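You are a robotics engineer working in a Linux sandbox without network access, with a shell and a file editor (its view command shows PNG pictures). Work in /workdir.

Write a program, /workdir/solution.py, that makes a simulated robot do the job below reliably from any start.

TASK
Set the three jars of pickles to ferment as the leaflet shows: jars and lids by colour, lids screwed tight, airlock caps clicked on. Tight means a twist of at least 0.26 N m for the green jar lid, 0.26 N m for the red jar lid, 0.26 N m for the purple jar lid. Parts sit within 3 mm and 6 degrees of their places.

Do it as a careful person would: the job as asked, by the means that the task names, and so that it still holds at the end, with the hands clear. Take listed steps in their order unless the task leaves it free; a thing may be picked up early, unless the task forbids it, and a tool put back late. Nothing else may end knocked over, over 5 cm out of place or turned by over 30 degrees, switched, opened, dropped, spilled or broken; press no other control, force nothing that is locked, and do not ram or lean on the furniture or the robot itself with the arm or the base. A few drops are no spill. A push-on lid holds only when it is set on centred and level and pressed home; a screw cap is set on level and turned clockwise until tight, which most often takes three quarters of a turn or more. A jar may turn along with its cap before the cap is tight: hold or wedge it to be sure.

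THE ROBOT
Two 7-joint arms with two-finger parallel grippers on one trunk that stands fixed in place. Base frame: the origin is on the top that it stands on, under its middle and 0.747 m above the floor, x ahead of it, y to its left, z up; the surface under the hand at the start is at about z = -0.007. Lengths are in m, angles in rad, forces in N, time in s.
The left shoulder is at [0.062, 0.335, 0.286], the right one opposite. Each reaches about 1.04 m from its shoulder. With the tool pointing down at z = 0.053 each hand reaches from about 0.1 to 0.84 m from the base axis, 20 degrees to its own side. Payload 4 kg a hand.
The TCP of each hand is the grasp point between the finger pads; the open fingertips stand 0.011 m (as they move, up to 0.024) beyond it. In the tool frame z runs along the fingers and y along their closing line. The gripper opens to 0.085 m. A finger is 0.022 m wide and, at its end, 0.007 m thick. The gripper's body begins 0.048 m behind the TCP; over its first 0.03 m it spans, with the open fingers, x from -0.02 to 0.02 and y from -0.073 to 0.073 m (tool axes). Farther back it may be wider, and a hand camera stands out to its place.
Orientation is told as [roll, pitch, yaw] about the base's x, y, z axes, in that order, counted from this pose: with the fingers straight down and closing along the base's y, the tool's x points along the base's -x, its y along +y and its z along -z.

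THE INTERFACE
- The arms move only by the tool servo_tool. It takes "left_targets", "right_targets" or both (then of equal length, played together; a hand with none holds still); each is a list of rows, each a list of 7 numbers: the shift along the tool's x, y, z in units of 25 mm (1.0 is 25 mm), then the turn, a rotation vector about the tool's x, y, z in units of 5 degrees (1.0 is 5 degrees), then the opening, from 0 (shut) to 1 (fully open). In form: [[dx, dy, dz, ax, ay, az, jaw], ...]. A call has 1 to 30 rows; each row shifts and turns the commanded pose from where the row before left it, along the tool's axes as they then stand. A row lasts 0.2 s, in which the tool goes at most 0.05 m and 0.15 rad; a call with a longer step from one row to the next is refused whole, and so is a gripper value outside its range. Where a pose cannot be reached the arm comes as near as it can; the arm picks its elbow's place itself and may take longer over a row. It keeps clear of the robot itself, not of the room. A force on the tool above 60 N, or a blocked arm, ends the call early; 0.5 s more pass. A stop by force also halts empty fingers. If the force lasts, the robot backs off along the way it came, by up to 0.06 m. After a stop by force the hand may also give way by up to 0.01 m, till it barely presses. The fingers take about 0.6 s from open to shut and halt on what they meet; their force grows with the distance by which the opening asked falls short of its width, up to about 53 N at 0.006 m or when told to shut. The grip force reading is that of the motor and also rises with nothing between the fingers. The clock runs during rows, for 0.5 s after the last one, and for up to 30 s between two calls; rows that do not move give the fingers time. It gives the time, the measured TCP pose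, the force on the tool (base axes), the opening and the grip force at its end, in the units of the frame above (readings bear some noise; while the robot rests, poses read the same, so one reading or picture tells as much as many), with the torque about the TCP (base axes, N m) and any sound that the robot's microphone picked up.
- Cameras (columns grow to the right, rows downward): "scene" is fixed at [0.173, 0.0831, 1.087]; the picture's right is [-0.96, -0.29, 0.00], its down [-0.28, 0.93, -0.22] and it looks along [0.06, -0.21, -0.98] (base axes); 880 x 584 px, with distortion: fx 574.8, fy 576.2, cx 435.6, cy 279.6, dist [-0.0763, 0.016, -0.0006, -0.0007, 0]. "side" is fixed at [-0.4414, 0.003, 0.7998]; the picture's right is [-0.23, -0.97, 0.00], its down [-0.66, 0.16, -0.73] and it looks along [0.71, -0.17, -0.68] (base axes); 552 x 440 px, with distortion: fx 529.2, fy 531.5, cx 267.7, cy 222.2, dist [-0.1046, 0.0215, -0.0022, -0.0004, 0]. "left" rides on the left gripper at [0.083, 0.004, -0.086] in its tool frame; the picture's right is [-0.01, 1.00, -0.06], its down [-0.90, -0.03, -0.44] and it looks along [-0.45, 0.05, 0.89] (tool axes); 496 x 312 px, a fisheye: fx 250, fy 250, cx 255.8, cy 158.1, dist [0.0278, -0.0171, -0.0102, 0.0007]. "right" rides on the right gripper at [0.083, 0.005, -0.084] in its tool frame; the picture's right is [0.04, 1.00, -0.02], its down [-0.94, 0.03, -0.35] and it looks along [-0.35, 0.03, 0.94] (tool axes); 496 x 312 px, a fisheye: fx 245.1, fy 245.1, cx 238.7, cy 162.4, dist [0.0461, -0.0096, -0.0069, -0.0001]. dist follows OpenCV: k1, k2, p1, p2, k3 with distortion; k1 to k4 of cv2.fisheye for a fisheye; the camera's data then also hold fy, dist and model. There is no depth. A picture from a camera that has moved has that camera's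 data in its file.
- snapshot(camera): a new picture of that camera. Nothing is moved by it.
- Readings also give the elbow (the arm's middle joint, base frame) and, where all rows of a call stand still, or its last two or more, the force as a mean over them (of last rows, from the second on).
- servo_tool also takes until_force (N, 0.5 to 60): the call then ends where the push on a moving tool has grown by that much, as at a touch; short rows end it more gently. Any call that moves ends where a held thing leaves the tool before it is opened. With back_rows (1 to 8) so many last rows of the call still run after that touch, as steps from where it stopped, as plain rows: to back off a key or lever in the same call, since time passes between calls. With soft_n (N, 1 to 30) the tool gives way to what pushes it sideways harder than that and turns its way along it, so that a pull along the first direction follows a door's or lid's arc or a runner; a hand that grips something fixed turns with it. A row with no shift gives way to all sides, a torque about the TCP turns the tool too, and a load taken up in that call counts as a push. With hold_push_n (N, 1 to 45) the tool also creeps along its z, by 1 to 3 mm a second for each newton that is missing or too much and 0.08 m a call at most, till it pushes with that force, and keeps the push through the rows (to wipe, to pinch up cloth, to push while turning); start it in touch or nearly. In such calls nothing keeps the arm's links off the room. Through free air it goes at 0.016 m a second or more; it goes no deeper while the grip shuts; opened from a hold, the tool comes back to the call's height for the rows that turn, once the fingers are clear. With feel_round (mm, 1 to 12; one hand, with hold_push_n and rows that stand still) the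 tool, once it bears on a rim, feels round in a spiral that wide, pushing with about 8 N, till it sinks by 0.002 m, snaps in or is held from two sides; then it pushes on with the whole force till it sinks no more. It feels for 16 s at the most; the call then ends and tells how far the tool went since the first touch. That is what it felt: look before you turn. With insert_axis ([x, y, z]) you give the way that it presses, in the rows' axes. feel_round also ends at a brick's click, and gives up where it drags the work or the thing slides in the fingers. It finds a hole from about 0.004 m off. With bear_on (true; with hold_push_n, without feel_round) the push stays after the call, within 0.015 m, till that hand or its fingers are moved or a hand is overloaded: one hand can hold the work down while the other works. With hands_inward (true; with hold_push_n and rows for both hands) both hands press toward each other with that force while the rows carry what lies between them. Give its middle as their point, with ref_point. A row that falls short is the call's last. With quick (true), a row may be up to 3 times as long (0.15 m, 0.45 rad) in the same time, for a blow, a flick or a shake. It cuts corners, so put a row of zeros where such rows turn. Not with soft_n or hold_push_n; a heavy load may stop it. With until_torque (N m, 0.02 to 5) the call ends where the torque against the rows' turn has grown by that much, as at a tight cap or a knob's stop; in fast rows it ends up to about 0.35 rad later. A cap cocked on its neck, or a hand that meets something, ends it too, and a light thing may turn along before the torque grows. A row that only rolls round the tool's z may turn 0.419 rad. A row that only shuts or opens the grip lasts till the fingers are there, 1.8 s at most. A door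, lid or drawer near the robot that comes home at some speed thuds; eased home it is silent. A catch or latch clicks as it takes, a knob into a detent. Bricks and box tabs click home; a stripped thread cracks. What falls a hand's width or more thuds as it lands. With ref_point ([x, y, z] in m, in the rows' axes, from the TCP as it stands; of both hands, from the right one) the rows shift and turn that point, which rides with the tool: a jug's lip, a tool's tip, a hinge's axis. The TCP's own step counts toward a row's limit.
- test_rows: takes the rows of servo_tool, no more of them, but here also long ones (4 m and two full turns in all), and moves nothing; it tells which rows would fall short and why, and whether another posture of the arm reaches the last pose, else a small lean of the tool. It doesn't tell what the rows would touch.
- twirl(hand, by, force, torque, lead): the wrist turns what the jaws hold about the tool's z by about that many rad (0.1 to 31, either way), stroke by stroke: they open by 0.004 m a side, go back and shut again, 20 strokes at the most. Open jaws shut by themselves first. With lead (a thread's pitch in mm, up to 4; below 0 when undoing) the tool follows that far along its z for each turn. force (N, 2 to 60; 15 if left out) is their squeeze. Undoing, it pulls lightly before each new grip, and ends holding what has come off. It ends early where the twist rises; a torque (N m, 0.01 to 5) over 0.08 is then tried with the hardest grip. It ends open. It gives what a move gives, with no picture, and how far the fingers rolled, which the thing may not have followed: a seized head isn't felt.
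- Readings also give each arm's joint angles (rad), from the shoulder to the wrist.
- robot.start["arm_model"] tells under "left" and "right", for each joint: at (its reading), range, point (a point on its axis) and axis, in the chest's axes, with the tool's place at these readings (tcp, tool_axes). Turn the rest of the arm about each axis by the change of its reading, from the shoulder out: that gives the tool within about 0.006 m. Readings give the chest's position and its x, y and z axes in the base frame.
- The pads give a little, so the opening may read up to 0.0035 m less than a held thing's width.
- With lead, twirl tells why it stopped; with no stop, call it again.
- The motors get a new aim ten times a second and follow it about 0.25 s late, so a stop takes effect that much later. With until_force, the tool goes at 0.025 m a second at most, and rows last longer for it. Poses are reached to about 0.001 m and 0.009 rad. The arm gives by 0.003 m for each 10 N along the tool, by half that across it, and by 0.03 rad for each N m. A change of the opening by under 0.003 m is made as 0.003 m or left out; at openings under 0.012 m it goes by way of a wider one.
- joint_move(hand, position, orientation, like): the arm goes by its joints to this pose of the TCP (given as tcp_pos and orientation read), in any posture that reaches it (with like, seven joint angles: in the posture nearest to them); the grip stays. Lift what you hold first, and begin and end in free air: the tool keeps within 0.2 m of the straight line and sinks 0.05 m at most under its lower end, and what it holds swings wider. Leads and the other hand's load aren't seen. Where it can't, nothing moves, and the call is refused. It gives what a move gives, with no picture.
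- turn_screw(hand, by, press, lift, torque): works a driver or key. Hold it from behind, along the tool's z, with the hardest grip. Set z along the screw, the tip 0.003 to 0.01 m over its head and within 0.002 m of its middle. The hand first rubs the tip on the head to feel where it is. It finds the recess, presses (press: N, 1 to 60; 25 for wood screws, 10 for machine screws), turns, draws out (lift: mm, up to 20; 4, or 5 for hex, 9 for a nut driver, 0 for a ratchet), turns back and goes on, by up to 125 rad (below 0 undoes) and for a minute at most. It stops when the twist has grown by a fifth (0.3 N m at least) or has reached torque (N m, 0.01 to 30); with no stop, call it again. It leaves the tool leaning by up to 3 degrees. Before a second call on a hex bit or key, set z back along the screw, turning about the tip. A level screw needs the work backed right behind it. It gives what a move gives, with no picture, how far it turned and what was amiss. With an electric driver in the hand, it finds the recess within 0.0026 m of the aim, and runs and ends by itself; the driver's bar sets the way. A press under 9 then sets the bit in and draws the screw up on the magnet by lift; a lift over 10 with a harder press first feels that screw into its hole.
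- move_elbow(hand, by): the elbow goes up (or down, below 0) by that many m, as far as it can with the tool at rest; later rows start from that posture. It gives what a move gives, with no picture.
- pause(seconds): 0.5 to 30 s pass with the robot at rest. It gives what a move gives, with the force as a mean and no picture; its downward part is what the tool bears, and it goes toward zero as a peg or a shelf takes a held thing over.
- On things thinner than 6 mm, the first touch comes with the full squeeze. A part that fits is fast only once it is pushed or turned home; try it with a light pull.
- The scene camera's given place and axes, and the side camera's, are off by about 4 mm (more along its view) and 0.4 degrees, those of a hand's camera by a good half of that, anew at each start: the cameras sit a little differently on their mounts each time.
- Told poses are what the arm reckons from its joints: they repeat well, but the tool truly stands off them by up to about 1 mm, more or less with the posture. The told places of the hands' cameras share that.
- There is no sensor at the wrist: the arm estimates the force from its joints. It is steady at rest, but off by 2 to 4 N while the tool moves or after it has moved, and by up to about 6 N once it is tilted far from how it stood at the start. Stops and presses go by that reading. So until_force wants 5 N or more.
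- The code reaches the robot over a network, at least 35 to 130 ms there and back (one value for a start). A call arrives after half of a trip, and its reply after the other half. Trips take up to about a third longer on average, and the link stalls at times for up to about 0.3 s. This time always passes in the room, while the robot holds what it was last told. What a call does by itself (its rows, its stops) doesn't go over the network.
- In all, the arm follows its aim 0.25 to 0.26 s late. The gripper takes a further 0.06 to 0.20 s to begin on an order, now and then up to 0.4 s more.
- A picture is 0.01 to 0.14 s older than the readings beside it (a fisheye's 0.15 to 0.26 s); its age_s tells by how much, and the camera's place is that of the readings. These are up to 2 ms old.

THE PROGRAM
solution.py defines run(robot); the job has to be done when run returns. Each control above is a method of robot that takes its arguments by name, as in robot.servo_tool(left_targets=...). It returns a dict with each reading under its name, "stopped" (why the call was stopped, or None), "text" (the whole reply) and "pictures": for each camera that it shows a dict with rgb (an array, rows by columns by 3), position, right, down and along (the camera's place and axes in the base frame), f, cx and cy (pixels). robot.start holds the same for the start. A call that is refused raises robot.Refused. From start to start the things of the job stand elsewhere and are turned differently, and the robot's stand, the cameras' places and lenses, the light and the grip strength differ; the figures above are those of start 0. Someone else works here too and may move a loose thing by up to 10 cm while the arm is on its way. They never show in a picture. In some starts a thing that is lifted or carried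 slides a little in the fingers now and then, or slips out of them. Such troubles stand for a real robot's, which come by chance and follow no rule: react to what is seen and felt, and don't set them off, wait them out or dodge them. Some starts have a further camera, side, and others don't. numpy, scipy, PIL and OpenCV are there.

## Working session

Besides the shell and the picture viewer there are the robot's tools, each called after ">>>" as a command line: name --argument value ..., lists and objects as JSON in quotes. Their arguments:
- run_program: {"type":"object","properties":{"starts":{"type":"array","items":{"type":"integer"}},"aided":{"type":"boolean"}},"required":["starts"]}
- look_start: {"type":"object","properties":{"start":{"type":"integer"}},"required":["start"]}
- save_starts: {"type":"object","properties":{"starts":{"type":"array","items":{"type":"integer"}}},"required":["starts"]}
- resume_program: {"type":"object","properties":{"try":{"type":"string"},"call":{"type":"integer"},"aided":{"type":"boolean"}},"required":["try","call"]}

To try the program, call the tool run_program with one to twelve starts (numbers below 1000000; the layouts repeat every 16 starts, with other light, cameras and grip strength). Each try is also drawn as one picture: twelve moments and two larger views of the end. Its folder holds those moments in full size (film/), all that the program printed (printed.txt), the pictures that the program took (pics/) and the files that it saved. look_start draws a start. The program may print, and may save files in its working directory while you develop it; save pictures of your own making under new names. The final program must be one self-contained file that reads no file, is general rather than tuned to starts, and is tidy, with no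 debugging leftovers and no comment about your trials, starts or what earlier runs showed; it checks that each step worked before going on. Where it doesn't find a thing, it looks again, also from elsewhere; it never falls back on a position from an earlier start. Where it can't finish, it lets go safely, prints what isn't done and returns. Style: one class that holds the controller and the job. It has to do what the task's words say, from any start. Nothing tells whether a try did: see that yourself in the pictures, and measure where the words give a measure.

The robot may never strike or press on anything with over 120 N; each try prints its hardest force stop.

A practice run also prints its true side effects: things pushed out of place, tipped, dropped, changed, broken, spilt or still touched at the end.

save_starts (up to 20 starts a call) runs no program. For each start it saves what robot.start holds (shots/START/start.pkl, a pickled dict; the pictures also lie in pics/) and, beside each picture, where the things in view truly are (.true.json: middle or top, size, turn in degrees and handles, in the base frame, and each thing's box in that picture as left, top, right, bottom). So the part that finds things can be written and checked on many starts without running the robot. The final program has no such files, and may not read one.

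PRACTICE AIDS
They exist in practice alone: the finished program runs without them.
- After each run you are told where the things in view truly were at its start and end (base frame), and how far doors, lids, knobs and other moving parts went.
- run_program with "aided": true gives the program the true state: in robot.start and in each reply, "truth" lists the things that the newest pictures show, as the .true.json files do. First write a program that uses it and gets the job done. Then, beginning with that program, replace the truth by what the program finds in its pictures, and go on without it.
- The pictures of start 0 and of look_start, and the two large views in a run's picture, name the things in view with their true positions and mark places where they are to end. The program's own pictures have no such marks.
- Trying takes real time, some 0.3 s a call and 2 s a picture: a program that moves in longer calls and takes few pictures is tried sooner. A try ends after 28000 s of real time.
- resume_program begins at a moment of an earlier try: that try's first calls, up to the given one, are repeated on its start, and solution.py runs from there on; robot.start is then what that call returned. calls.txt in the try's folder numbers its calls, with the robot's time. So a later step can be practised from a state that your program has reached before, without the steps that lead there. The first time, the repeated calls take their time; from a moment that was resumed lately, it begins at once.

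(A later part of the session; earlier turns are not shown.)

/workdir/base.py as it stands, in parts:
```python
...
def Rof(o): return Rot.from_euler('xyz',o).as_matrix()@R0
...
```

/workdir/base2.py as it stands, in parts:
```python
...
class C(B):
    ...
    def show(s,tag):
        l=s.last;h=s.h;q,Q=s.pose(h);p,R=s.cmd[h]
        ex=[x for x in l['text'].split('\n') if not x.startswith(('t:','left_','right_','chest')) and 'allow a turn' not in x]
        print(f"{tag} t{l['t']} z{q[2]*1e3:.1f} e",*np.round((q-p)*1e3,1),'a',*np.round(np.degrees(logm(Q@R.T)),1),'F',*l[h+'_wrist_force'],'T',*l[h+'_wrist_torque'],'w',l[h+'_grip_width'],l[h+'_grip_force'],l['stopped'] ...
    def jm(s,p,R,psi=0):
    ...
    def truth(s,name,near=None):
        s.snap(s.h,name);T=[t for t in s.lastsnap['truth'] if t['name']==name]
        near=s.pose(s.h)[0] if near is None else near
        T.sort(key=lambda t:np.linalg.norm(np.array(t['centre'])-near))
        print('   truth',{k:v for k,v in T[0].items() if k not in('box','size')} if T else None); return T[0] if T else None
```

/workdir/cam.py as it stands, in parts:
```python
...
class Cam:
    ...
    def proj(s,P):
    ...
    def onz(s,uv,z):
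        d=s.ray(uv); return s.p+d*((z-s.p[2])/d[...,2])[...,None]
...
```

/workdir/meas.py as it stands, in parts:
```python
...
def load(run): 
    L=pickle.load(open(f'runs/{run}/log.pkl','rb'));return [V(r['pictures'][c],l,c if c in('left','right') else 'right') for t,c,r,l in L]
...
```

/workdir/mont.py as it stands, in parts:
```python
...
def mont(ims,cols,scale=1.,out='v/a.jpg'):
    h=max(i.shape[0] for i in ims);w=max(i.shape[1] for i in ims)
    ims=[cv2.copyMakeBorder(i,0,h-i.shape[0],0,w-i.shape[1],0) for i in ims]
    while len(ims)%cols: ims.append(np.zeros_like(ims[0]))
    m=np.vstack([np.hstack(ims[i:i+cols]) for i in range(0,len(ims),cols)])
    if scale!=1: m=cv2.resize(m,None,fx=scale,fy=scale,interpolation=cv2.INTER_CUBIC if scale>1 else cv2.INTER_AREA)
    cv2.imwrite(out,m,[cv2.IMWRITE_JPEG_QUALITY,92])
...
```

>>> run_program --starts '[0]' --aided true

```text
start 0: the program ran to its end; ended at 152 s after 91 calls; force stops 0; side effects: none; picture: runs/007_start0/film.png
truly, at the start (base frame, m): cucumber pickle jar middle [0.113, -0.121, 0.049], turned 129.0 degrees; pickle press middle [0.412, -0.052, 0.007], turned -110.0 degrees; airlock middle [0.5, -0.365, 0.028], turned -67.0 degrees; pepper pickle jar middle [0.072, 0.146, 0.049], turned 14.0 degrees; pickle press middle [0.266, -0.176, 0.007], turned -33.0 degrees; airlock middle [0.547, -0.408, 0.028], turned 99.0 degrees; cabbage pickle jar middle [0.253, 0.053, 0.049], turned -90.0 degrees; pickle press middle [0.436, -0.303, 0.007], turned -44.0 degrees; airlock middle [0.511, -0.508, 0.021], turned 173.0 degrees; green jar lid middle [0.252, -0.29, 0.008], turned 140.0 degrees; airlock cap middle [0.539, -0.219, -0.001], turned -54.0 degrees; red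 jar lid middle [0.333, -0.362, 0.008], turned -57.0 degrees; airlock cap middle [0.6, -0.295, -0.001], turned 142.0 degrees; purple jar lid middle [0.411, -0.451, 0.008], turned 48.0 degrees; airlock cap middle [0.665, -0.325, -0.001], turned -158.0 degrees; airlock stand middle [0.547, -0.408, 0.003], turned -43.0 degrees
truly, at the end (base frame, m): cucumber pickle jar middle [0.113, -0.121, 0.049], turned 129.0 degrees; pickle press middle [0.412, -0.052, 0.007], turned -110.0 degrees; airlock middle [0.5, -0.365, 0.028], turned -67.0 degrees; pepper pickle jar middle [0.072, 0.146, 0.049], turned 14.0 degrees; pickle press middle [0.432, -0.215, 0.095], turned -34.0 degrees; airlock middle [0.547, -0.408, 0.028], turned 99.0 degrees; cabbage pickle jar middle [0.432, -0.215, 0.057], turned -143.0 degrees; pickle press middle [0.436, -0.303, 0.007], turned -44.0 degrees; airlock middle [0.432, -0.215, 0.141], turned 173.0 degrees; green jar lid middle [0.252, -0.29, 0.008], turned 140.0 degrees; airlock cap middle [0.539, -0.219, -0.001], turned -54.0 degrees; red jar lid middle [0.333, -0.362, 0.008], turned -57.0 degrees; airlock cap middle [0.432, -0.215, 0.167], turned 142.0 degrees; purple jar lid middle [0.432, -0.215, 0.112], turned 79.0 degrees; airlock cap middle [0.665, -0.325, -0.001], turned -158.0 degrees; pickle batch leaflet middle [0.703, -0.158, 0.122], turned -51.0 degrees
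ruth {'name': 'airlock', 'centre': [0.432, -0.215, 0.141], 'yaw': 173.0, 'tilt': 0, 'foot_top_z': [0.113, 0.169]}
at t130.8 z19.5 e -0.3 -0.1 1.5 a -0.1 -0.0 0.1 F -0.3 0.3 -1.4 T -0.12 0.06 -0.01 w 0.0509 0.1 
grip t132.3 z20.3 e -0.2 -0.2 2.3 a -0.1 -0.0 0.1 F 0.8 0.5 -2.1 T -0.15 0.2 -0.05 w 0.0355 52.8 
over t137.0 z220.8 e -0.0 0.3 0.8 a -0.1 -0.0 0.1 F 1.1 -0.8 -0.9 T 0.1 0.07 -0.03 w 0.0355 52.4 
   truth {'name': 'airlock cap', 'centre': [0.432, -0.215, 0.199], 'yaw': 142.0, 'tilt': 0, 'foot_top_z': [0.194, 0.205]}
on t139.2 z194.7 e -0.2 0.4 34.7 a -0.1 -0.0 0.1 F 1.0 -1.2 -1.7 T 0.11 0.1 -0.13 w 0.0355 52.7 stopped in row 2 (right hand): the force on the tool changed by as much as was asked; the commanded pose now lies on the row's line, as far along as the tool got stopped in row 2 (right hand): the force on the tool changed by as much as was asked; the commanded pose now lies on the row's line, as far along as the tool got
rest t140.0 z194.6 e 0.0 0.0 -0.1 a 0.0 0.0 0.0 F 1.0 -1.2 -1.7 T 0.13 0.1 -0.13 w 0.0355 52.5 
   truth {'name': 'airlock cap', 'centre': [0.432, -0.215, 0.173], 'yaw': 142.0, 'tilt': 0, 'foot_top_z': [0.167, 0.179]}
push t141.0 z192.4 e -0.2 -0.3 -0.3 a 0.0 0.0 0.0 F 0.1 0.7 -1.3 T -0.09 -0.03 0.06 w 0.0355 52.7 
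push t141.8 z190.4 e 0.0 -0.2 -0.3 a 0.0 0.0 0.0 F 0.5 0.3 -0.3 T -0.07 0.0 0.09 w 0.0355 52.5 
push t142.6 z189.8 e 0.2 0.0 1.1 a 0.0 0.0 0.0 F -0.3 -0.1 2.6 T -0.08 0.01 0.1 w 0.0355 52.4 
push t143.4 z189.8 e 0.4 0.0 3.1 a 0.0 0.0 0.0 F -1.2 -0.5 5.6 T -0.06 0.04 0.08 w 0.0355 52.5 
push t144.2 z189.7 e 0.6 -0.1 5.0 a 0.0 0.0 0.0 F -2.4 -0.9 9.9 T -0.09 0.09 0.1 w 0.0355 52.4 
push t145.0 z189.6 e 0.7 0.0 6.9 a -0.0 -0.1 -0.0 F -3.5 -1.3 13.9 T -0.1 0.1 0.09 w 0.0355 53.1 
push t145.8 z189.5 e 0.7 0.0 8.8 a -0.0 -0.1 -0.0 F -4.8 -1.7 18.5 T -0.11 0.14 0.11 w 0.0355 53.0 
push t146.6 z188.5 e 0.5 -0.3 9.8 a -0.0 -0.2 0.0 F -4.1 -2.1 21.8 T -0.06 0.18 0.13 w 0.0355 52.2  heard: snap
push t147.5 z188.5 e 0.7 -0.3 11.8 a -0.0 -0.2 0.0 F -6.1 -2.6 26.0 T -0.07 0.25 0.12 w 0.0355 52.8 
push t148.3 z188.5 e 0.7 -0.3 13.8 a -0.0 -0.3 -0.0 F -5.8 -2.7 30.1 T -0.12 0.28 0.14 w 0.0355 53.5 
   truth {'name': 'airlock cap', 'centre': [0.432, -0.215, 0.167], 'yaw': 142.0, 'tilt': 0, 'foot_top_z': [0.161, 0.173]}
ease t149.2 z188.6 e 0.0 0.0 0.1 a 0.0 0.0 0.0 F 0.1 -0.5 0.6 T 0.0 -0.01 0.08 w 0.0355 52.1 
   truth {'name': 'airlock cap', 'centre': [0.432, -0.215, 0.167], 'yaw': 142.0, 'tilt': 0, 'foot_top_z': [0.161, 0.173]}
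```

```bash
cd /workdir; sed -i "s/,l\['stopped'\] or '',\*ex/,*[e.split(';')[0][:150] if 'commanded pose' in e else e for e in ex]/" base2.py; head -64 runs/007_start0/printed.txt | sed -E 's/stopped in row [0-9]+ \(right hand\): the force on the tool changed.*/STOPF/; s/\{.name.: //; s/.foot_top_z.//' | cut -c1-420
```

```text
go left [0.28 0.33 0.33] err [-0.2  0.6  0.5] [-0.1 -0.1 -0. ] F [1.7, 0.3, -0.2] w 0.0851 None t 2.7
jm [ 0.   -0.   -0.   -0.    0.    0.   -0.01] t7.3 z159.7 e -0.6 0.0 -0.3 a 0.1 0.2 0.1 F 1.7 -1.6 -0.6 T 0.32 0.3 0.11 w 0.0851 0.1 
at t8.3 z101.4 e -0.3 -0.5 -0.6 a -0.0 0.3 0.0 F 1.1 -1.2 -0.1 T 0.11 0.16 0.17 w 0.0851 0.0 
grip t10.0 z102.8 e 0.1 0.3 0.8 a 0.1 0.1 0.0 F -0.1 -2.3 2.9 T 0.17 -0.01 0.12 w 0.0536 51.3 
up t11.6 z161.4 e 0.3 -0.5 -0.6 a 0.0 0.0 -0.0 F 0.8 -1.3 -10.4 T 0.11 0.11 0.03 w 0.052 52.6 
   truth 'cabbage pickle jar', 'centre': [0.253, 0.052, 0.106], 'yaw': -90.0, 'tilt': 0, : [0.05, 0.161]}
over t14.1 z159.5 e -0.2 -0.7 -0.5 a -0.4 0.0 -0.2 F 0.2 -0.5 -10.2 T -0.03 0.07 0.01 w 0.052 52.7 
   truth 'cabbage pickle jar', 'centre': [0.431, -0.216, 0.103], 'yaw': -142.0, 'tilt': 1, : [0.048, 0.159]}
low t15.1 z142.5 e 0.1 -0.2 0.5 a 0.0 0.2 -0.2 F -1.3 -1.0 -10.5 T 0.04 -0.15 -0.04 w 0.052 52.8 
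in t17.2 z112.7 e 0.2 -0.1 14.7 a 0.0 0.2 -0.2 F 1.7 0.3 -7.6 T -0.03 0.31 0.11 w 0.052 53.4 STOPF
rest t18.1 z112.8 e -0.1 0.0 0.1 a 0.0 0.0 0.0 F 1.8 0.2 -8.8 T -0.05 0.33 0.11 w 0.052 53.2 
open t19.3 z112.9 e 0.0 0.0 0.2 a 0.0 0.0 0.0 F 1.1 -1.0 -1.5 T 0.08 0.24 0.11 w 0.0851 0.1 
up t20.4 z170.0 e -0.2 -0.0 0.0 a 0.0 0.0 0.0 F 0.5 -1.4 -0.5 T 0.17 -0.05 -0.08 w 0.0851 0.1 
   truth 'cabbage pickle jar', 'centre': [0.432, -0.215, 0.057], 'yaw': -142.0, 'tilt': 0, : [0.002, 0.112]}
at t23.7 z28.5 e -0.6 -0.8 -0.5 a -0.2 -0.2 0.2 F 0.3 -0.7 0.7 T 0.12 0.17 0.1 w 0.0216 0.1 
grip t24.9 z28.8 e -0.4 -0.8 -0.2 a -0.1 -0.2 0.2 F -0.2 -0.7 0.5 T 0.11 0.11 0.08 w 0.0061 51.3 
   truth 'pickle press', 'centre': [0.265, -0.177, 0.147], 'yaw': -33.0, 'tilt': 0, : [0.133, 0.161]}
over t28.1 z159.8 e -0.0 -0.5 -0.2 a -0.1 -0.1 0.2 F -0.2 -0.3 -1.5 T -0.11 0.0 0.01 w 0.0061 51.0 
   truth 'pickle press', 'centre': [0.431, -0.215, 0.138], 'yaw': -33.0, 'tilt': 0, : [0.124, 0.152]}
in t30.9 z116.4 e 0.3 -0.2 26.4 a -0.1 -0.2 0.2 F 1.8 -0.9 1.0 T 0.09 0.21 0.11 w 0.0061 51.4 STOPF
rest t31.8 z116.4 e -0.2 -0.1 0.0 a 0.0 0.0 0.0 F 1.7 -0.9 0.3 T 0.13 0.24 0.1 w 0.0061 51.3 
   truth 'pickle press', 'centre': [0.431, -0.215, 0.095], 'yaw': -33.0, 'tilt': 0, : [0.081, 0.109]}
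open t32.9 z116.4 e -0.2 -0.1 0.0 a 0.0 0.0 0.0 F 1.7 -1.0 0.2 T 0.13 0.21 0.12 w 0.0141 0.0 
up t33.9 z170.6 e -0.3 0.4 0.6 a 0.0 -0.1 0.0 F 1.5 -1.5 -1.6 T 0.28 0.26 -0.11 w 0.0141 0.0 
   truth 'pickle press', 'centre': [0.431, -0.215, 0.095], 'yaw': -33.0, 'tilt': 0, : [0.081, 0.109]}
at t38.8 z15.1 e -0.3 0.6 0.1 a 0.0 0.2 -0.2 F 1.8 -0.7 -0.6 T 0.06 0.38 0.05 w 0.0768 0.0 
grip t40.6 z15.2 e -0.1 0.6 0.2 a 0.0 0.2 -0.2 F 1.8 -0.7 -0.5 T 0.06 0.38 0.05 w 0.0608 52.8 
   truth 'purple jar lid', 'centre': [0.411, -0.451, 0.156], 'yaw': 48.0, 'tilt': 0, : [0.142, 0.171]}
over t45.9 z159.6 e 0.3 0.5 -0.4 a 0.0 0.2 -0.2 F 0.6 -1.6 -0.3 T 0.07 0.02 0.04 w 0.0608 52.7 
   truth 'purple jar lid', 'centre': [0.432, -0.214, 0.152], 'yaw': 138.0, 'tilt': 0, : [0.137, 0.166]}
on t48.4 z124.7 e -0.2 -0.3 24.7 a 0.1 -0.0 0.1 F 0.8 -0.9 -0.9 T 0.12 0.1 0.1 w 0.0608 52.9 STOPF
rest t49.2 z124.7 e 0.0 0.0 0.0 a 0.0 0.0 0.0 F 0.3 -1.0 -0.8 T 0.1 0.14 0.14 w 0.0608 52.5 
   truth 'purple jar lid', 'centre': [0.431, -0.214, 0.117], 'yaw': 138.0, 'tilt': 0, : [0.103, 0.131]}
twirl t81.5 z120.1 e 1.5 1.2 -4.6 a 0.6 -0.5 172.8 F 0.7 -0.9 -1.0 T 0.05 0.08 0.06 w 0.0752 0.0 the twist at the wrist rose to the torque asked for fingers rolled: 7.348 strokes: 4 stopped: the twist at the wrist rose to the torque asked for
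   truth 'purple jar lid', 'centre': [0.432, -0.216, 0.112], 'yaw': 79.0, 'tilt': 0, : [0.098, 0.127]}
['stopped', 'text', 't', 'chest position', 'chest axes', 'fingers rolled', 'strokes', 'truth', 'pictures']
twirl t93.6 z120.9 e 0.3 0.3 0.8 a 0.0 -0.2 -6.7 F 0.0 0.0 -1.0 T -0.03 0.03 0.0 w 0.0749 0.2 the twist at the wrist rose to the torque asked for fingers rolled: 0.035 strokes: 2 stopped: the twist at the wrist rose to the torque asked for
   truth 'purple jar lid', 'centre': [0.432, -0.215, 0.112], 'yaw': 79.0, 'tilt': 0, : [0.098, 0.127]}
['stopped', 'text', 't', 'chest position', 'chest axes', 'fingers rolled', 'strokes', 'truth', 'pictures']
jm [-0.01 -0.   -0.01 -0.    0.    0.    0.  ] t103.0 z199.5 e 0.2 0.3 -0.5 a -0.1 0.0 -0.0 F 0.2 0.0 -1.3 T -0.05 0.22 -0.05 w 0.0848 0.1 
at t105.1 z50.4 e 0.0 0.0 0.4 a -0.1 0.0 -0.1 F 0.2 -0.2 -0.3 T -0.1 0.03 -0.03 w 0.0509 0.0 
grip t106.9 z50.7 e 0.1 0.0 0.7 a -0.1 0.0 -0.1 F 0.1 0.0 0.0 T -0.09 0.03 -0.02 w 0.0285 52.9 
over t111.6 z209.5 e -0.0 0.5 -0.5 a 0.2 0.1 -0.1 F -0.6 -1.7 -2.1 T 0.26 -0.16 -0.01 w 0.0285 52.8 
   truth 'airlock', 'centre': [0.431, -0.214, 0.18], 'yaw': 173.0, 'tilt': 0, : [0.152, 0.208]}
in t113.8 z181.4 e 0.3 0.3 31.4 a 0.1 0.2 -0.1 F 1.6 -1.3 0.5 T -0.1 0.32 0.09 w 0.0285 52.3 STOPF
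rest t114.6 z181.6 e 0.0 0.2 0.2 a 0.0 0.0 0.0 F 1.5 -1.2 0.2 T -0.09 0.34 0.08 w 0.0285 53.0 
   truth 'airlock', 'centre': [0.432, -0.215, 0.152], 'yaw': 173.0, 'tilt': 0, : [0.124, 0.181]}
push t115.5 z181.3 e 0.2 0.0 1.9 a 0.0 0.0 0.0 F 0.8 -1.1 3.9 T -0.16 0.4 0.07 w 0.0285 53.2 
push t116.3 z178.2 e -0.2 -0.6 0.8 a 0.0 -0.2 -0.0 F 1.7 -2.2 0.7 T -0.1 0.14 0.08 w 0.0285 52.8 
push t117.1 z175.7 e 0.1 -0.2 0.3 a -0.2 -0.1 0.1 F 1.2 -1.0 0.8 T -0.1 0.07 0.09 w 0.0285 53.1 
push t117.9 z174.3 e -0.1 -0.3 0.9 a -0.1 -0.2 0.1 F 1.7 -0.7 0.3 T -0.08 0.23 0.1 w 0.0285 52.8 
push t118.7 z172.3 e 0.1 -0.1 0.9 a -0.3 -0.2 0.1 F 1.9 -3.2 1.4 T -0.06 0.16 0.12 w 0.0285 52.9 
push t119.6 z170.4 e -0.1 -0.3 1.0 a -0.2 -0.1 0.1 F 1.3 -1.5 1.8 T -0.08 0.18 0.18 w 0.0285 52.1 
push t120.4 z170.4 e 0.0 -0.3 3.0 a -0.2 -0.1 0.1 F 0.4 -1.3 5.5 T -0.09 0.24 0.17 w 0.0285 52.8 
push t121.2 z170.4 e 0.1 -0.3 5.0 a -0.2 -0.1 0.1 F -0.7 -1.7 9.8 T -0.09 0.32 0.17 w 0.0285 52.5 
push t122.0 z170.4 e 0.0 -0.3 7.0 a -0.2 -0.1 0.1 F -0.3 -1.6 13.6 T -0.08 0.35 0.17 w 0.0285 53.1 
push t122.8 z170.4 e 0.1 -0.2 9.0 a -0.2 -0.0 0.1 F -2.8 -2.8 18.3 T -0.06 0.39 0.16 w 0.0285 52.6 
   truth 'airlock', 'centre': [0.432, -0.215, 0.141], 'yaw': 173.0, 'tilt': 0, : [0.113, 0.169]}
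ease t123.7 z170.5 e -0.4 -0.3 0.1 a -0.1 -0.3 0.0 F 2.7 -1.0 0.6 T 0.07 0.06 0.17 w 0.0285 53.0 
   truth 'airlock', 'centre': [0.432, -0.215, 0.141], 'yaw': 173.0, 'tilt': 0, : [0.113, 0.169]}
at t130.8 z19.5 e -0.3 -0.1 1.5 a -0.1 -0.0 0.1 F -0.3 0.3 -1.4 T -0.12 0.06 -0.01 w 0.0509 0.1 
grip t132.3 z20.3 e -0.2 -0.2 2.3 a -0.1 -0.0 0.1 F 0.8 0.5 -2.1 T -0.15 0.2 -0.05 w 0.0355 52.8 
over t137.0 z220.8 e -0.0 0.3 0.8 a -0.1 -0.0 0.1 F 1.1 -0.8 -0.9 T 0.1 0.07 -0.03 w 0.0355 52.4 
   truth 'airlock cap', 'centre': [0.432, -0.215, 0.199], 'yaw': 142.0, 'tilt': 0, : [0.194, 0.205]}
```

```bash
cd /workdir; python3 - <<'E'
from meas import *
import glob
def plane(c,o,a,b,ra,rb,res,gr):
    U,W=np.meshgrid(np.arange(*ra,res),np.arange(*rb,res));uv=c.proj(o+U[...,None]*a+W[...,None]*b).astype('f4')
    im=cv2.remap(c.rgb,uv[...,0],uv[...,1],cv2.INTER_CUBIC)[...,::-1].copy();im=(255*(im/255)**.7).astype('u1')
    for u in np.arange(ra[0],ra[1],gr):
        for w in np.arange(rb[0],rb[1],gr):
            cv2.circle(im,(round((u-ra[0])/res),round((w-rb[0])/res)),1,(0,0,255) if abs(u)<1e-6 or abs(w)<1e-6 else (255,255,0),-1)
    return im
best={0:[],1:[]};post=[]
for f in glob.glob('shots/*/start.pkl'):
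    d=pickle.load(open(f,'rb'))
    for cn in('scene','side'):
        c=Cam(d['pictures'][cn])
        for h in('left','right'):
            p=np.array(d[h+'_tcp_pos']);v=c.p-p-[0,0,.1];D=np.linalg.norm(v);v/=D;uv=c.proj(np.array([p,p+[0,0,.2]]))
            if (uv>30).all() and (uv<np.array(c.rgb.shape[1::-1])-30).all():
                for k in(0,1): best[k].append((abs(v[k]),f,h,c,p))
        if cn=='scene': post.append((abs(c.p[1])/np.linalg.norm(c.p),abs(c.p[0])/np.linalg.norm(c.p)-abs(c.p[1]),c))
ims=[]
for k,a in((1,[-1,0,0]),(0,[0,1,0])):
    for s,f,h,c,p in sorted(best[k],key=lambda x:-x[0])[:k+1]:
        print(s,f,h);ims.append(plane(c,p,np.array(a),np.array([0,0,-1]),(-.14,.14),(-.34,.04),.0007,.02))
Vs=load('006_start0');L=pickle.load(open('runs/006_start0/log.pkl','rb'))
for i,ax in((25,0),(28,1),(31,1)):
    l=L[i][3];R=Rof(l['right_orientation']);ims.append(plane(Vs[i],np.array(l['right_tcp_pos']),R[:,ax],R[:,2],*(((-.14,.14),(-.34,.04),.0007,.02) if ax==0 else ((-.07,.07),(-.15,.04),.00035,.01))))
c=max(post,key=lambda x:x[0])[2];ims.append(plane(c,np.zeros(3),np.array([1,0,0]),np.array([0,0,-1]),(-.3,.26),(-.7,.06),.0014,.05))
c=max(post,key=lambda x:x[1])[2];ims.append(plane(c,np.zeros(3),np.array([0,1,0]),np.array([0,0,-1]),(-.3,.26),(-.7,.06),.0014,.05))
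mont(ims,4)
E
```

```text
0.903228647470773 shots/13/start.pkl right
0.7962604505605924 shots/7/start.pkl left
0.9858511387184407 shots/12/start.pkl left
```

View /workdir/v/a.jpg

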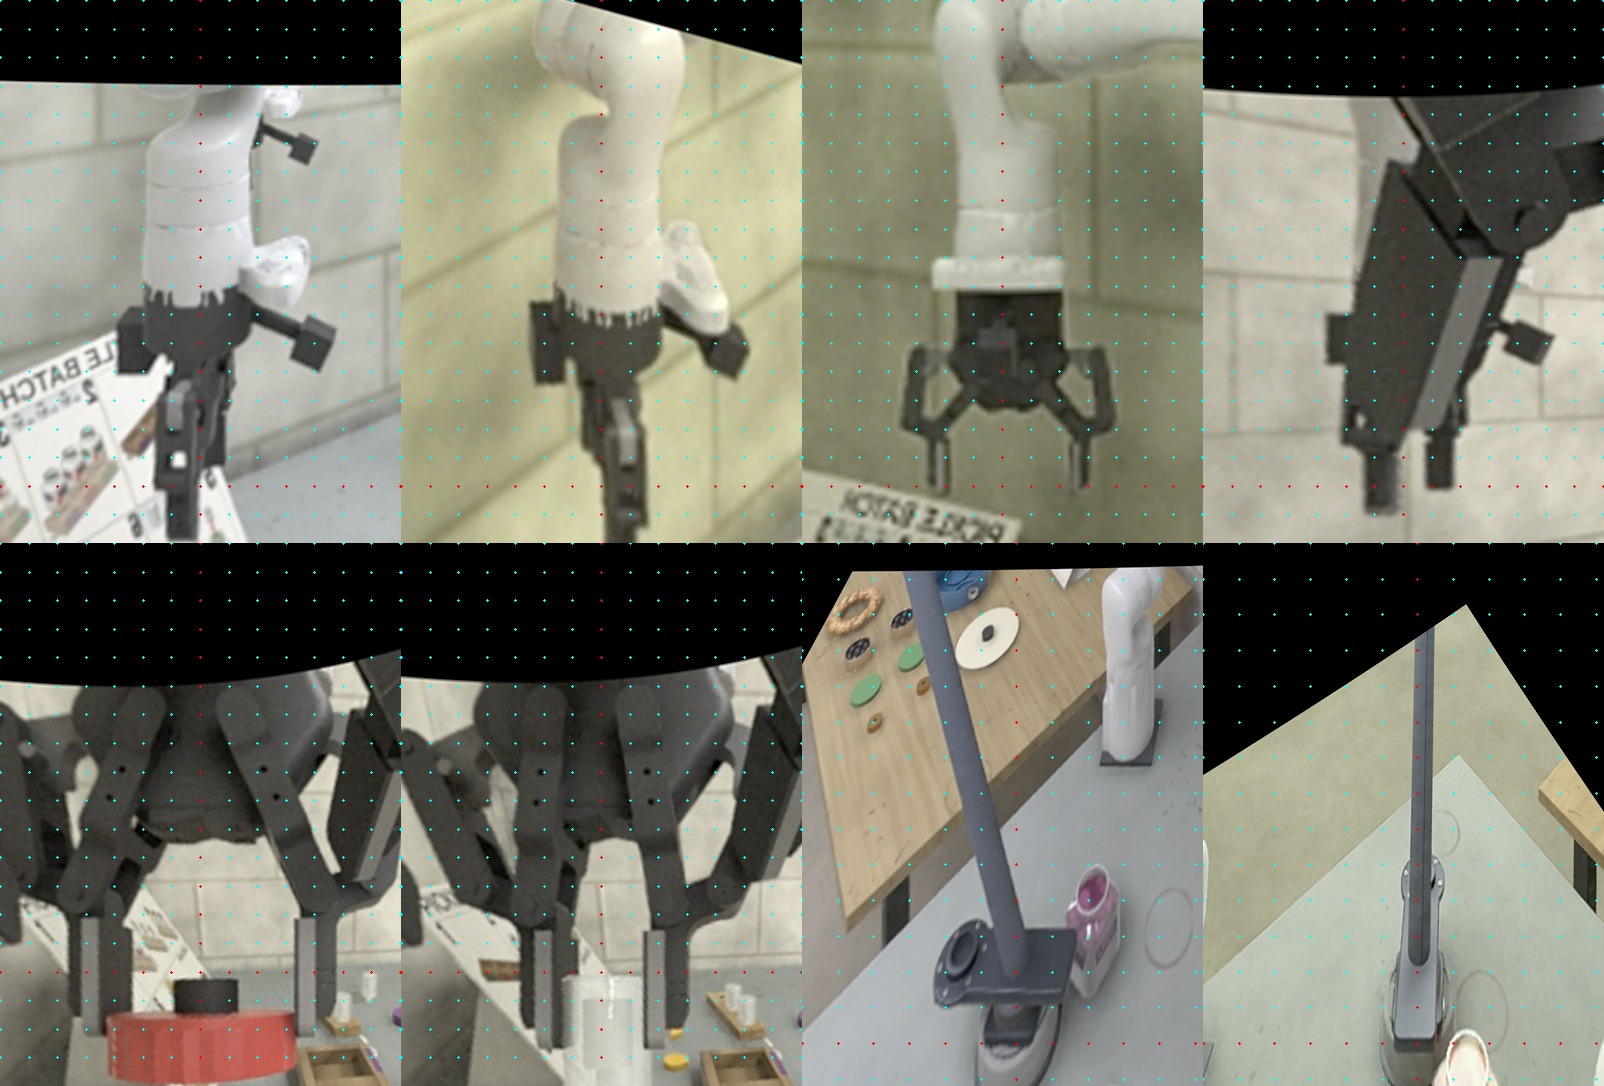

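```bash
mkdir -p /workdir/src; cd /workdir
cat > src/a_head.py <<'E'
"""Sets three jars of pickles to ferment: jars, presses, lids, airlocks and caps, in that order."""
import itertools
from types import SimpleNamespace as Record

import cv2
import numpy as np
from scipy.spatial.transform import Rotation

X, Y, Z = np.eye(3)
MM = 1e-3
TOOL_DOWN = np.diag([-1.0, 1.0, -1.0])
FULL_OPEN = 0.085
COLOURS = ("green", "red", "purple")

# Shapes of the kit in mm; one common scale is measured on the crate at each start.
CRATE = Record(pitch=102.0, pocket=36.3, length=150.7, width=48.7, top=33.0, floor=8.5, label=30.35, label_edge=40.7)
STAND = Record(length=92.0, width=22.5, top=19.3, lift=6.0)
JAR = Record(half=35.0, corner=8.0, shoulder=78.0, radius=26.0, bore=23.4, top=110.4, filling=79.5)
PRESS = Record(radius=21.1, disc=4.8, top=27.8, tab=10.0, thick=3.0, ring=15.83, hole=2.35)
LID = Record(radius=29.7, skirt=18.0, top=28.7, grommet=10.7, hole=5.3, rests=9.0, tight=14.3)
AIRLOCK = Record(radius=14.35, stem=14.3, stem_radius=4.6, top=56.3)
CAP = Record(radius=17.3, crown=16.3, top=11.2, seat=8.0)


# ---------------------------------------------------------------- geometry

def turn(vector):
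    """Rotation matrices of rotation vectors."""
    vector = np.asarray(vector, float)
    return Rotation.from_rotvec(vector.reshape(-1, 3)).as_matrix().reshape(vector.shape + (3,))


def about(axis, angle):
    return turn(np.multiply.outer(angle, axis))


def rotvec(matrix):
    return Rotation.from_matrix(matrix).as_rotvec()


def length(vector):
    return np.linalg.norm(vector, axis=-1)


def unit(vector):
    return vector / (length(vector)[..., None] + 1e-12)


def heading(vector):
    return np.arctan2(vector[..., 1], vector[..., 0])


def wrap(angle, period=2 * np.pi):
    return (angle + period / 2) % period - period / 2


def grid(*axes):
    return np.stack(np.meshgrid(*axes, indexing="ij"), -1).reshape(-1, len(axes))


def changed(record, **fields):
    return Record(**{**vars(record), **fields})

E
cat > src/b_view.py <<'E'

# ---------------------------------------------------------------- pictures

TO_TONE = np.array([[0.33, 0.707, 0.408], [0.34, -0.707, 0.408], [0.33, 0.0, -0.816]], np.float32)


def make_view(picture):
    """A picture as log brightness and two log colour ratios, with its camera."""
    u, _, v = np.linalg.svd(np.column_stack([picture["right"], picture["down"], picture["along"]]))
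    rgb = cv2.GaussianBlur(np.asarray(picture["rgb"], np.float32), (0, 0), 0.7)
    return Record(p=np.array(picture["position"], float), R=u @ v, tone=np.log(rgb + 14) @ TO_TONE,
                  f=np.array([picture["f"], picture.get("fy", picture["f"])]),
                  centre=np.array([picture["cx"], picture["cy"]]), fisheye=picture.get("model") == "fisheye",
                  dist=np.array(picture.get("dist", np.zeros(5)), float), free=np.ones(rgb.shape[:2], np.float32))


def project(view, points):
    x, y, z = np.moveaxis((points - view.p) @ view.R, -1, 0)
    k = view.dist
    if view.fisheye:
        r = np.hypot(x, y) + 1e-12
        angle = np.arctan2(r, z)
        a2 = np.minimum(angle * angle, 1.7)
        gain = angle * (1 + a2 * (k[0] + a2 * (k[1] + a2 * (k[2] + a2 * k[3])))) / r
        flat = x * gain, y * gain
    else:
        z = np.maximum(z, 0.02)
        x, y = x / z, y / z
        r2 = np.minimum(x * x + y * y, 2.0)
        gain = 1 + r2 * (k[0] + r2 * (k[1] + r2 * k[4]))
        flat = (x * gain + 2 * k[2] * x * y + k[3] * (r2 + 2 * x * x),
                y * gain + 2 * k[3] * x * y + k[2] * (r2 + 2 * y * y))
    return np.stack(flat, -1) * view.f + view.centre


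def sample(image, pixels, border=cv2.BORDER_REPLICATE):
    """Interpolated values of an image at any array of pixel places."""
    flat = np.clip(pixels, -9, 4000).reshape(-1, 2).astype(np.float32)
    block = np.pad(flat, ((0, -len(flat) % 512), (0, 0))).reshape(-1, 512, 2)
    values = cv2.remap(image, block, None, cv2.INTER_LINEAR, borderMode=border)
    return values.reshape((-1,) + image.shape[2:])[:len(flat)].reshape(pixels.shape[:-1] + image.shape[2:])


def in_sight(view, pixels):
    return sample(view.free, pixels, cv2.BORDER_CONSTANT) > 0.99


def hide(view, points):
    """Marks what lies behind the hull of these points as unseen."""
    hull = cv2.convexHull(np.clip(project(view, points), -4000, 4000).round().astype(np.int32))
    cv2.fillConvexPoly(view.free, hull, 0.0)
    cv2.polylines(view.free, [hull], True, 0.0, 4)


def level_plane(centre, reach, step, yaw=0.0):
    """A square grid of points on the level plane through centre."""
    ticks = np.arange(-round(reach / step), round(reach / step) + 1) * step
    return centre + grid(ticks, ticks, [0.0]).reshape(len(ticks), -1, 3) @ about(Z, yaw).T


def table_tone(view):
    pixels = project(view, level_plane(np.array([0.35, -0.1, 0.0]), 0.36, 0.012))
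    seen = in_sight(view, pixels)
    return np.median(sample(view.tone, pixels)[seen] if seen.sum() > 100 else view.tone[view.free > 0], axis=0)

E
cat > src/c_outline.py <<'E'

# ---------------------------------------------------------------- outlines
# An outline has one row for each point: its place (mm), the edge's direction, and how the tone is
# to rise from the edge's right to its left as seen (zeros where any change will do).

ANY, BRIGHT, DARK = np.zeros(3), X, -X
HUES = {"green": np.array([0, -0.84, 0.54]), "red": np.array([0, 0.88, 0.47]),
        "purple": np.array([0, 0.55, -0.83]), "yellow": np.array([0, 0.3, 0.95])}


def line(a, b, count=8, step=ANY, margin=0.1):
    a, b = np.array(a, float), np.array(b, float)
    points = a + np.linspace(margin, 1 - margin, count)[:, None] * (b - a)
    return np.hstack([points, np.tile(np.r_[unit(b - a), step], (count, 1))])


def frame(x, y, z, count=8, step=ANY, shift=0.0):
    corners = [(shift - x, -y, z), (shift + x, -y, z), (shift + x, y, z), (shift - x, y, z)]
    return np.vstack([line(corners[i - 1], corners[i], count, step) for i in range(4)])


def circle(radius, z, count=40, step=ANY):
    angle = np.arange(count) * 2 * np.pi / count
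    c, s = np.cos(angle), np.sin(angle)
    return np.c_[radius * c, radius * s, np.full(count, z), -s, c, 0 * c, np.tile(step, (count, 1))]


def crate_outline(thing, eye):
    c = CRATE
    rim = frame(c.length, c.width, c.top, 16)
    rows = [rim[np.cross(rim[:, 3:6], eye - rim[:, :3])[:, 2] > -10]]
    for x in (-c.pitch, 0.0, c.pitch):
        rows.append(frame(c.pocket, c.pocket, c.top, 10, DARK, x))
        rows.append(line((x - c.label, -c.label_edge, c.top), (x + c.label, -c.label_edge, c.top)))
        rows += [line((x + end, -c.label_edge, c.top), (x + end, -c.width, c.top), 3, margin=0.3)
                 for end in (-c.label, c.label)]
    return np.vstack(rows)


OUTLINES = {"crate": crate_outline}


def outline(thing, view):
    """The edges of a thing that this camera can see, in the thing's own axes."""
    return OUTLINES[thing.kind](thing, (view.p - thing.p) @ thing.R / (thing.scale * MM))


def placed(thing, points):
    return thing.p + (np.asarray(points, float) * thing.scale * MM) @ thing.R.T


def edge_frames(view, points, directions):
    """Pixel places of edge points, with the unit steps along the edge and to its left."""
    pixels = project(view, points)
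    along = unit(project(view, points + 1e-4 * directions) - pixels)
    return pixels, along, along[..., ::-1] * [1, -1]


def edge_strength(rise, steps):
    return np.where(steps.any(-1), (rise * steps).sum(-1), length(rise * [0.7, 1, 1]))


def best_pose(views, thing, places, axes, span=1.2):
    """Of many poses of a thing, the one whose outline meets the most edges."""
    scores = np.zeros(len(places))
    for view in views:
        rows = outline(thing, view)
        rows = rows[::1 + len(rows) // 150]
        for part in np.array_split(np.arange(len(places)), 1 + len(places) // 1500):
            flipped = np.swapaxes(axes[part], 1, 2)
            pixels, _, left = edge_frames(view, places[part, None] + rows[:, :3] * thing.scale * MM @ flipped,
                                          rows[:, 3:6] @ flipped)
            rise = sample(view.tone, pixels + span * left) - sample(view.tone, pixels - span * left)
            met = np.tanh(edge_strength(rise, rows[:, 6:]) / 0.12)
            scores[part] += np.where(in_sight(view, pixels), met, 0.2).mean(1) / len(views)
    best = scores.argmax()
    return changed(thing, p=places[best], R=axes[best], score=scores[best])


def search_level(views, thing, reach, step, yaws=(0.0,), span=1.2):
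    """The best pose among level shifts and turns of a thing."""
    ticks = np.arange(-round(reach / step), round(reach / step) + 1) * step
    tries = grid(ticks, ticks, [0.0], yaws)
    return best_pose(views, thing, thing.p + tries[:, :3], about(Z, tries[:, 3]) @ thing.R, span)


def nearest_edges(view, thing, rows, width):
    """For each outline point the strongest edge within width pixels across it, and its weight."""
    pixels, along, left = edge_frames(view, placed(thing, rows[:, :3]), rows[:, 3:6] @ thing.R.T)
    offsets = np.arange(-width - 1, width + 1.1, 0.25)
    across = pixels[:, None] + offsets[:, None] * left[:, None]
    profile = sum(sample(view.tone, across + k * along[:, None]) for k in (-1, 0, 1)) / 3
    strength = edge_strength(profile[:, 8:] - profile[:, :-8], rows[:, None, 6:])
    offsets = offsets[4:-4]
    peaks = (strength[:, 1:-1] >= strength[:, 2:]) & (strength[:, 1:-1] > strength[:, :-2])
    rated = np.where(peaks, strength[:, 1:-1], 0) * (1 - 0.4 * (offsets[1:-1] / width) ** 2)
    near = np.abs(offsets - offsets[1 + rated.argmax(1), None]) < 1.1
    height = np.take_along_axis(strength, 1 + rated.argmax(1)[:, None], 1)
    mass = near * np.maximum(strength - 0.8 * height, 0) + 1e-9
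    offset = (mass * offsets).sum(1) / mass.sum(1)
    seen = in_sight(view, pixels - 2 * left) & in_sight(view, pixels + 2 * left)
    weight = np.clip((rated.max(1) - 0.012) / 0.04, 0, 1) * seen
    return Record(rows=rows, pixels=pixels + offset[:, None] * left, left=left, weight=weight, seen=seen)


def remounted(view, mount):
    """A hand camera's view with its place and axes put right by mount (tool axes)."""
    if not mount.any():
        return view
    return changed(view, p=view.p + view.tool_R @ mount[:3], R=turn(view.tool_R @ mount[3:]) @ view.R)


def nudged(thing, step):
    return changed(thing, p=thing.p + thing.R @ step[:3], R=thing.R @ turn(step[3:6]), scale=thing.scale + step[6])


def fit(views, thing, slack, mount_slack=(0.0,) * 6, fixed=(), widths=(5, 3, 2, 2)):
    """Moves a thing's outline onto the edges in the views.

    slack bounds the shift, turn (own axes) and scale of the thing, mount_slack the error of the
    camera's mount; fixed lists (view, thing) pairs whose pose is known. The result tells in
    support how much of the outline met an edge, and in seen how much of it was in sight.
    """
    slack = np.r_[slack, mount_slack]
    loose = np.flatnonzero(slack)
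    state = np.zeros(13)

    def pairs(at):
        moved = nudged(thing, at)
        return [(remounted(v, at[7:]), t) for v, t in [(v, moved) for v in views] + list(fixed)]

    def misses(at):
        return np.concatenate([((project(v, placed(t, e.rows[:, :3])) - e.pixels) * e.left).sum(1)
                               for (v, t), e in zip(pairs(at), edges)])

    for width in widths:
        edges = [nearest_edges(v, t, outline(t, v), width) for v, t in pairs(state)]
        found = np.concatenate([e.weight for e in edges])
        miss = misses(state)
        slope = np.column_stack([(misses(state + 1e-5 * np.eye(13)[i]) - miss) / 1e-5 for i in loose])
        for spread in (width / 2, width / 3, width / 4):
            weighted = slope.T * (found / (1 + (miss / spread) ** 2))
            prior = slack[loose] ** -2.0
            step = -np.linalg.solve(weighted @ slope + np.diag(prior), weighted @ miss + prior * state[loose])
            state[loose] += step
            miss = miss + slope @ step
    seen = np.concatenate([e.seen for e in edges[:len(views)]])
    met = (found * np.clip(2 - np.abs(miss) / 0.7, 0, 1))[:len(seen)]
    return changed(nudged(thing, state), mount=state[7:], support=met.sum() / max(seen.sum(), 1), seen=seen.mean())

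E
cat > src/d_find.py <<'E'

# ---------------------------------------------------------------- finding things

def wooden_blocks(view, shape, scale, table):
    """Places where a long wooden block of this shape may stand, best first."""
    step, found = 0.004, []
    grey = table_tone(view)
    long, wide = (round(half * scale * MM / step) for half in (shape.length, shape.width))
    for yaw in np.radians(np.arange(0, 180, 5)):
        plane = level_plane(np.array([0.5, -0.15, table + 0.7 * shape.top * MM]), 0.56, step, yaw)
        pixels = project(view, plane)
        seen = in_sight(view, pixels)
        warm = np.clip((sample(view.tone, pixels) - grey) @ [0, 0.65, 0.75] / 0.22, 0, 1)
        warm = np.where(seen, warm, 0.45).astype(np.float32)
        inside = cv2.blur(warm, (2 * wide - 1, 2 * long - 1))
        side, end = cv2.blur(warm, (3, 2 * long - 1)), cv2.blur(warm, (2 * wide - 1, 3))
        score = (inside - 0.7 * np.maximum(np.roll(side, wide + 3, 1), np.roll(side, -wide - 3, 1))
                 - 0.15 * (np.roll(end, long + 3, 0) + np.roll(end, -long - 3, 0)))
        at = np.unravel_index(score.argmax(), score.shape)
        found.append(Record(p=np.r_[plane[at][:2], table], R=about(Z, yaw), scale=scale, score=score[at]))
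    return sorted(found, key=lambda block: -block.score)


def label_colours(view, crate):
    """The colours of the crate's three labels along its length, and how plainly they show."""
    c = CRATE

    def tones(centres, half):
        points = grid(centres, np.linspace(-half, half, 7), [c.top])
        points = np.c_[points[:, 0] + points[:, 1], np.full(len(points), -(c.label_edge + c.width) / 2), points[:, 2]]
        return np.median(sample(view.tone, project(view, placed(crate, points))).reshape(-1, 7, 3), axis=1)

    labels = tones([-c.pitch, 0, c.pitch], 0.7 * c.label)
    labels -= labels.mean(0)
    return max((min(tone @ HUES[colour] for tone, colour in zip(labels, order)), order)
               for order in itertools.permutations(COLOURS))


def find_crate(view):
    block = changed(wooden_blocks(view, CRATE, 0.96, -0.005)[0], kind="crate")
    tries = [search_level([view], changed(block, scale=scale), 0.014, 0.002, np.radians(np.arange(-4, 5)))
             for scale in (0.88, 0.92, 0.96, 1.0, 1.04)]
    crate = max(tries, key=lambda one: one.score)
    crate = max((changed(crate, R=about(Z, flip) @ crate.R) for flip in (0.0, np.pi)),
                key=lambda one: label_colours(view, one))
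    crate = fit([view], crate, [0.003, 0.003, 0, 0, 0, 0.02, 0.02], widths=(2, 1.5, 1.5))
    plain, crate.colours = label_colours(view, crate)
    return changed(crate, plain=plain)

E
cat > build.sh <<'E'
cd /workdir; cat src/[a-z]_*.py > sol.py
E
sh build.sh; cat > t1.py <<'E'
from sol import *; from tr import truth; from mont import mont
import pickle,glob,time
np.set_printoptions(precision=3,suppress=True,linewidth=150)
out={}
for i in list(range(32))+[33,40]:
    d=pickle.load(open(f'shots/{i}/start.pkl','rb'));v=make_view(d['pictures']['scene']);t=time.time()
    c=find_crate(v);out[i]=c
    lf=[((np.array(t['centre'])-c.p)@c.R,round(t['yaw']-np.degrees(heading(c.R[:,0]))),t['size'][0]) for t in truth(i) if 'leaflet' in t['name']]
    print(i,c.p[:2],round(np.degrees(heading(c.R[:,0])),1),np.array([c.scale,c.score,c.support,c.plain]),''.join(x[0] for x in c.colours),round(time.time()-t,1),*(lf[0] if lf and i<16 else ''))
pickle.dump(out,open('crates.pkl','wb'))
E
python3 t1.py
```

```text
0 [ 0.38  -0.134] -51.7 [1.002 0.855 0.999 0.286] grp 0.4
1 [ 0.344 -0.05 ] -43.0 [0.927 0.87  0.995 0.323] grp 0.3
2 [ 0.392 -0.12 ] -48.9 [0.998 0.771 0.98  0.225] grp 0.3
3 [ 0.418 -0.122] -41.3 [0.938 0.834 0.999 0.183] grp 0.3 [0.073 0.26  0.131] -4 0.417
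4 [ 0.423 -0.147] -44.1 [1.007 0.847 0.983 0.207] grp 0.3
5 [0.446 0.087] 6.3 [0.968 0.97  0.999 0.28 ] grp 0.3 [0.165 0.234 0.136] 5 0.443
6 [0.427 0.02 ] -6.0 [0.921 0.841 1.    0.2  ] grp 0.3 [0.216 0.245 0.125] 1 0.406
7 [ 0.379 -0.055] -38.4 [0.989 0.835 0.998 0.215] grp 0.3
8 [ 0.419 -0.148] -41.9 [0.928 0.845 0.993 0.286] grp 0.3
9 [0.46  0.086] 3.1 [0.954 0.953 0.991 0.224] grp 0.3 [0.146 0.254 0.139] 1 0.427
10 [ 0.359 -0.17 ] -42.5 [0.919 0.85  0.989 0.252] grp 0.3
11 [ 0.378 -0.079] -43.8 [0.938 0.803 1.    0.406] grp 0.3 [0.173 0.265 0.141] 0 0.442
12 [ 0.361 -0.145] -44.2 [0.939 0.856 1.    0.23 ] grp 0.3
13 [0.118 0.209] 164.9 [0.913 0.393 0.332 0.017] rgp 0.3 [-0.529  0.071  0.125] -223 0.389
14 [0.382 0.063] 0.2 [0.974 0.931 0.98  0.25 ] grp 0.3 [0.154 0.273 0.133] 0 0.423
15 [0.467 0.086] 4.9 [0.895 0.765 0.79  0.107] grp 0.3 [0.201 0.236 0.135] 0 0.44
16 [ 0.366 -0.131] -51.9 [0.99  0.837 1.    0.272] grp 0.3
17 [ 0.354 -0.048] -42.2 [0.936 0.87  1.    0.481] grp 0.4
18 [ 0.396 -0.125] -48.8 [0.985 0.814 0.981 0.266] grp 0.3
19 [ 0.408 -0.118] -41.5 [0.933 0.866 1.    0.249] grp 0.3
20 [ 0.436 -0.146] -44.2 [1.001 0.84  0.982 0.263] grp 0.3
21 [-0.263 -0.173] 48.8 [1.039 0.158 0.11  0.034] rgp 0.3
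22 [0.418 0.027] -5.6 [0.918 0.697 0.724 0.037] gpr 0.3
23 [ 0.383 -0.054] -38.4 [0.995 0.831 0.995 0.306] grp 0.3
24 [ 0.411 -0.163] -41.6 [0.93  0.846 0.999 0.226] grp 0.4
25 [0.56  0.079] 3.6 [0.938 0.609 0.539 0.148] rpg 0.4
26 [ 0.366 -0.181] -42.3 [0.93  0.877 0.997 0.289] grp 0.3
27 [ 0.374 -0.09 ] -44.0 [0.937 0.849 1.    0.281] grp 0.4
28 [ 0.369 -0.154] -44.6 [0.951 0.835 1.    0.309] grp 0.3
29 [0.297 0.103] 67.6 [ 0.914  0.297  0.254 -0.005] rgp 0.3
30 [0.372 0.047] 0.5 [0.986 0.96  1.    0.304] grp 0.3
31 [-0.267 -0.146] 41.2 [0.921 0.229 0.148 0.047] rgp 0.3
33 [ 0.354 -0.049] -42.7 [0.934 0.849 1.    0.431] grp 0.3
40 [ 0.426 -0.16 ] -41.7 [0.926 0.835 0.978 0.3  ] grp 0.4
```

```bash
cd /workdir; cat > t2.py <<'E'
from sol import *; from tr import truth; from mont import mont
import pickle,glob,time
from cam import Cam
np.set_printoptions(precision=3,suppress=True,linewidth=150)
cr=pickle.load(open('crates.pkl','rb'))
for i,px in((5,[(511,204),(695,335),(824,225)]),(9,[(520,241),(675,413),(808,308)]),(15,[(503,207),(697,331),(793,211),(565,71)])):
    d=pickle.load(open(f'shots/{i}/start.pkl','rb'));c=Cam(d['pictures']['scene']);t=[t for t in truth(i) if 'leaflet' in t['name']][0]
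    z0,z1=t['foot_top_z']
    for k,p in enumerate(px): print(i,(c.onz(np.array([p]),z0 if k<2 else z1)[0]-[*t['centre'][:2],z0])@about(Z,np.radians(t['yaw']))/t['size'][0])
K={}
for i in range(16):
    if i==13: continue
    for t in truth(i): K.setdefault(t['name'].split()[-1],[]).append(((np.array(t['centre'])-cr[i].p)@cr[i].R)[:2])
for k,v in K.items(): print(k,np.min(v,0),np.max(v,0))
for n,s in(('L',[.06,.33,0]),('R',[.06,-.33,0])): print(n,np.array([((s-cr[i].p)@cr[i].R)[:2] for i in range(16) if i!=13]).T.round(2))
Ls=pickle.load(open('runs/005_start11/log.pkl','rb'))
im=cv2.imread('shots/17/pics/000_scene.png')[0:200,390:680]
im2=pickle.load(open('runs/006_start0/log.pkl','rb'))[25][2]['pictures']['left']['rgb'][50:250,200:380,::-1]
mont([im,im2],2,2.5)
E
python3 t2.py
```

```text
5 [-0.5   -0.218  0.   ]
5 [ 0.49  -0.205  0.   ]
5 [0.491 0.151 0.632]
9 [-0.492 -0.196  0.   ]
9 [ 0.513 -0.192  0.   ]
9 [0.509 0.156 0.632]
15 [-0.477 -0.23   0.   ]
15 [ 0.522 -0.225  0.   ]
15 [0.507 0.121 0.632]
15 [-0.483  0.126  0.632]
jar [-0.41  -0.213] [-0.074  0.255]
press [-0.368 -0.287] [0.319 0.212]
airlock [ 0.178 -0.209] [0.47 0.1 ]
lid [-0.121 -0.287] [0.317 0.168]
cap [ 0.098 -0.12 ] [0.471 0.141]
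stand [ 0.29  -0.061] [ 0.337 -0.035]
leaflet [0.073 0.234] [0.216 0.273]
L [[-0.56 -0.47 -0.56 -0.57 -0.59 -0.36 -0.4  -0.49 -0.59 -0.39 -0.56 -0.51 -0.55 -0.32 -0.38]
 [ 0.04  0.08  0.05  0.1   0.09  0.28  0.27  0.1   0.12  0.26  0.17  0.07  0.13  0.27  0.28]]
R [[-0.04 -0.02 -0.06 -0.13 -0.13 -0.43 -0.33 -0.08 -0.15 -0.42 -0.11 -0.06 -0.09 -0.32 -0.44]
 [-0.37 -0.4  -0.39 -0.39 -0.38 -0.37 -0.39 -0.41 -0.38 -0.39 -0.32 -0.4  -0.34 -0.39 -0.38]]
```

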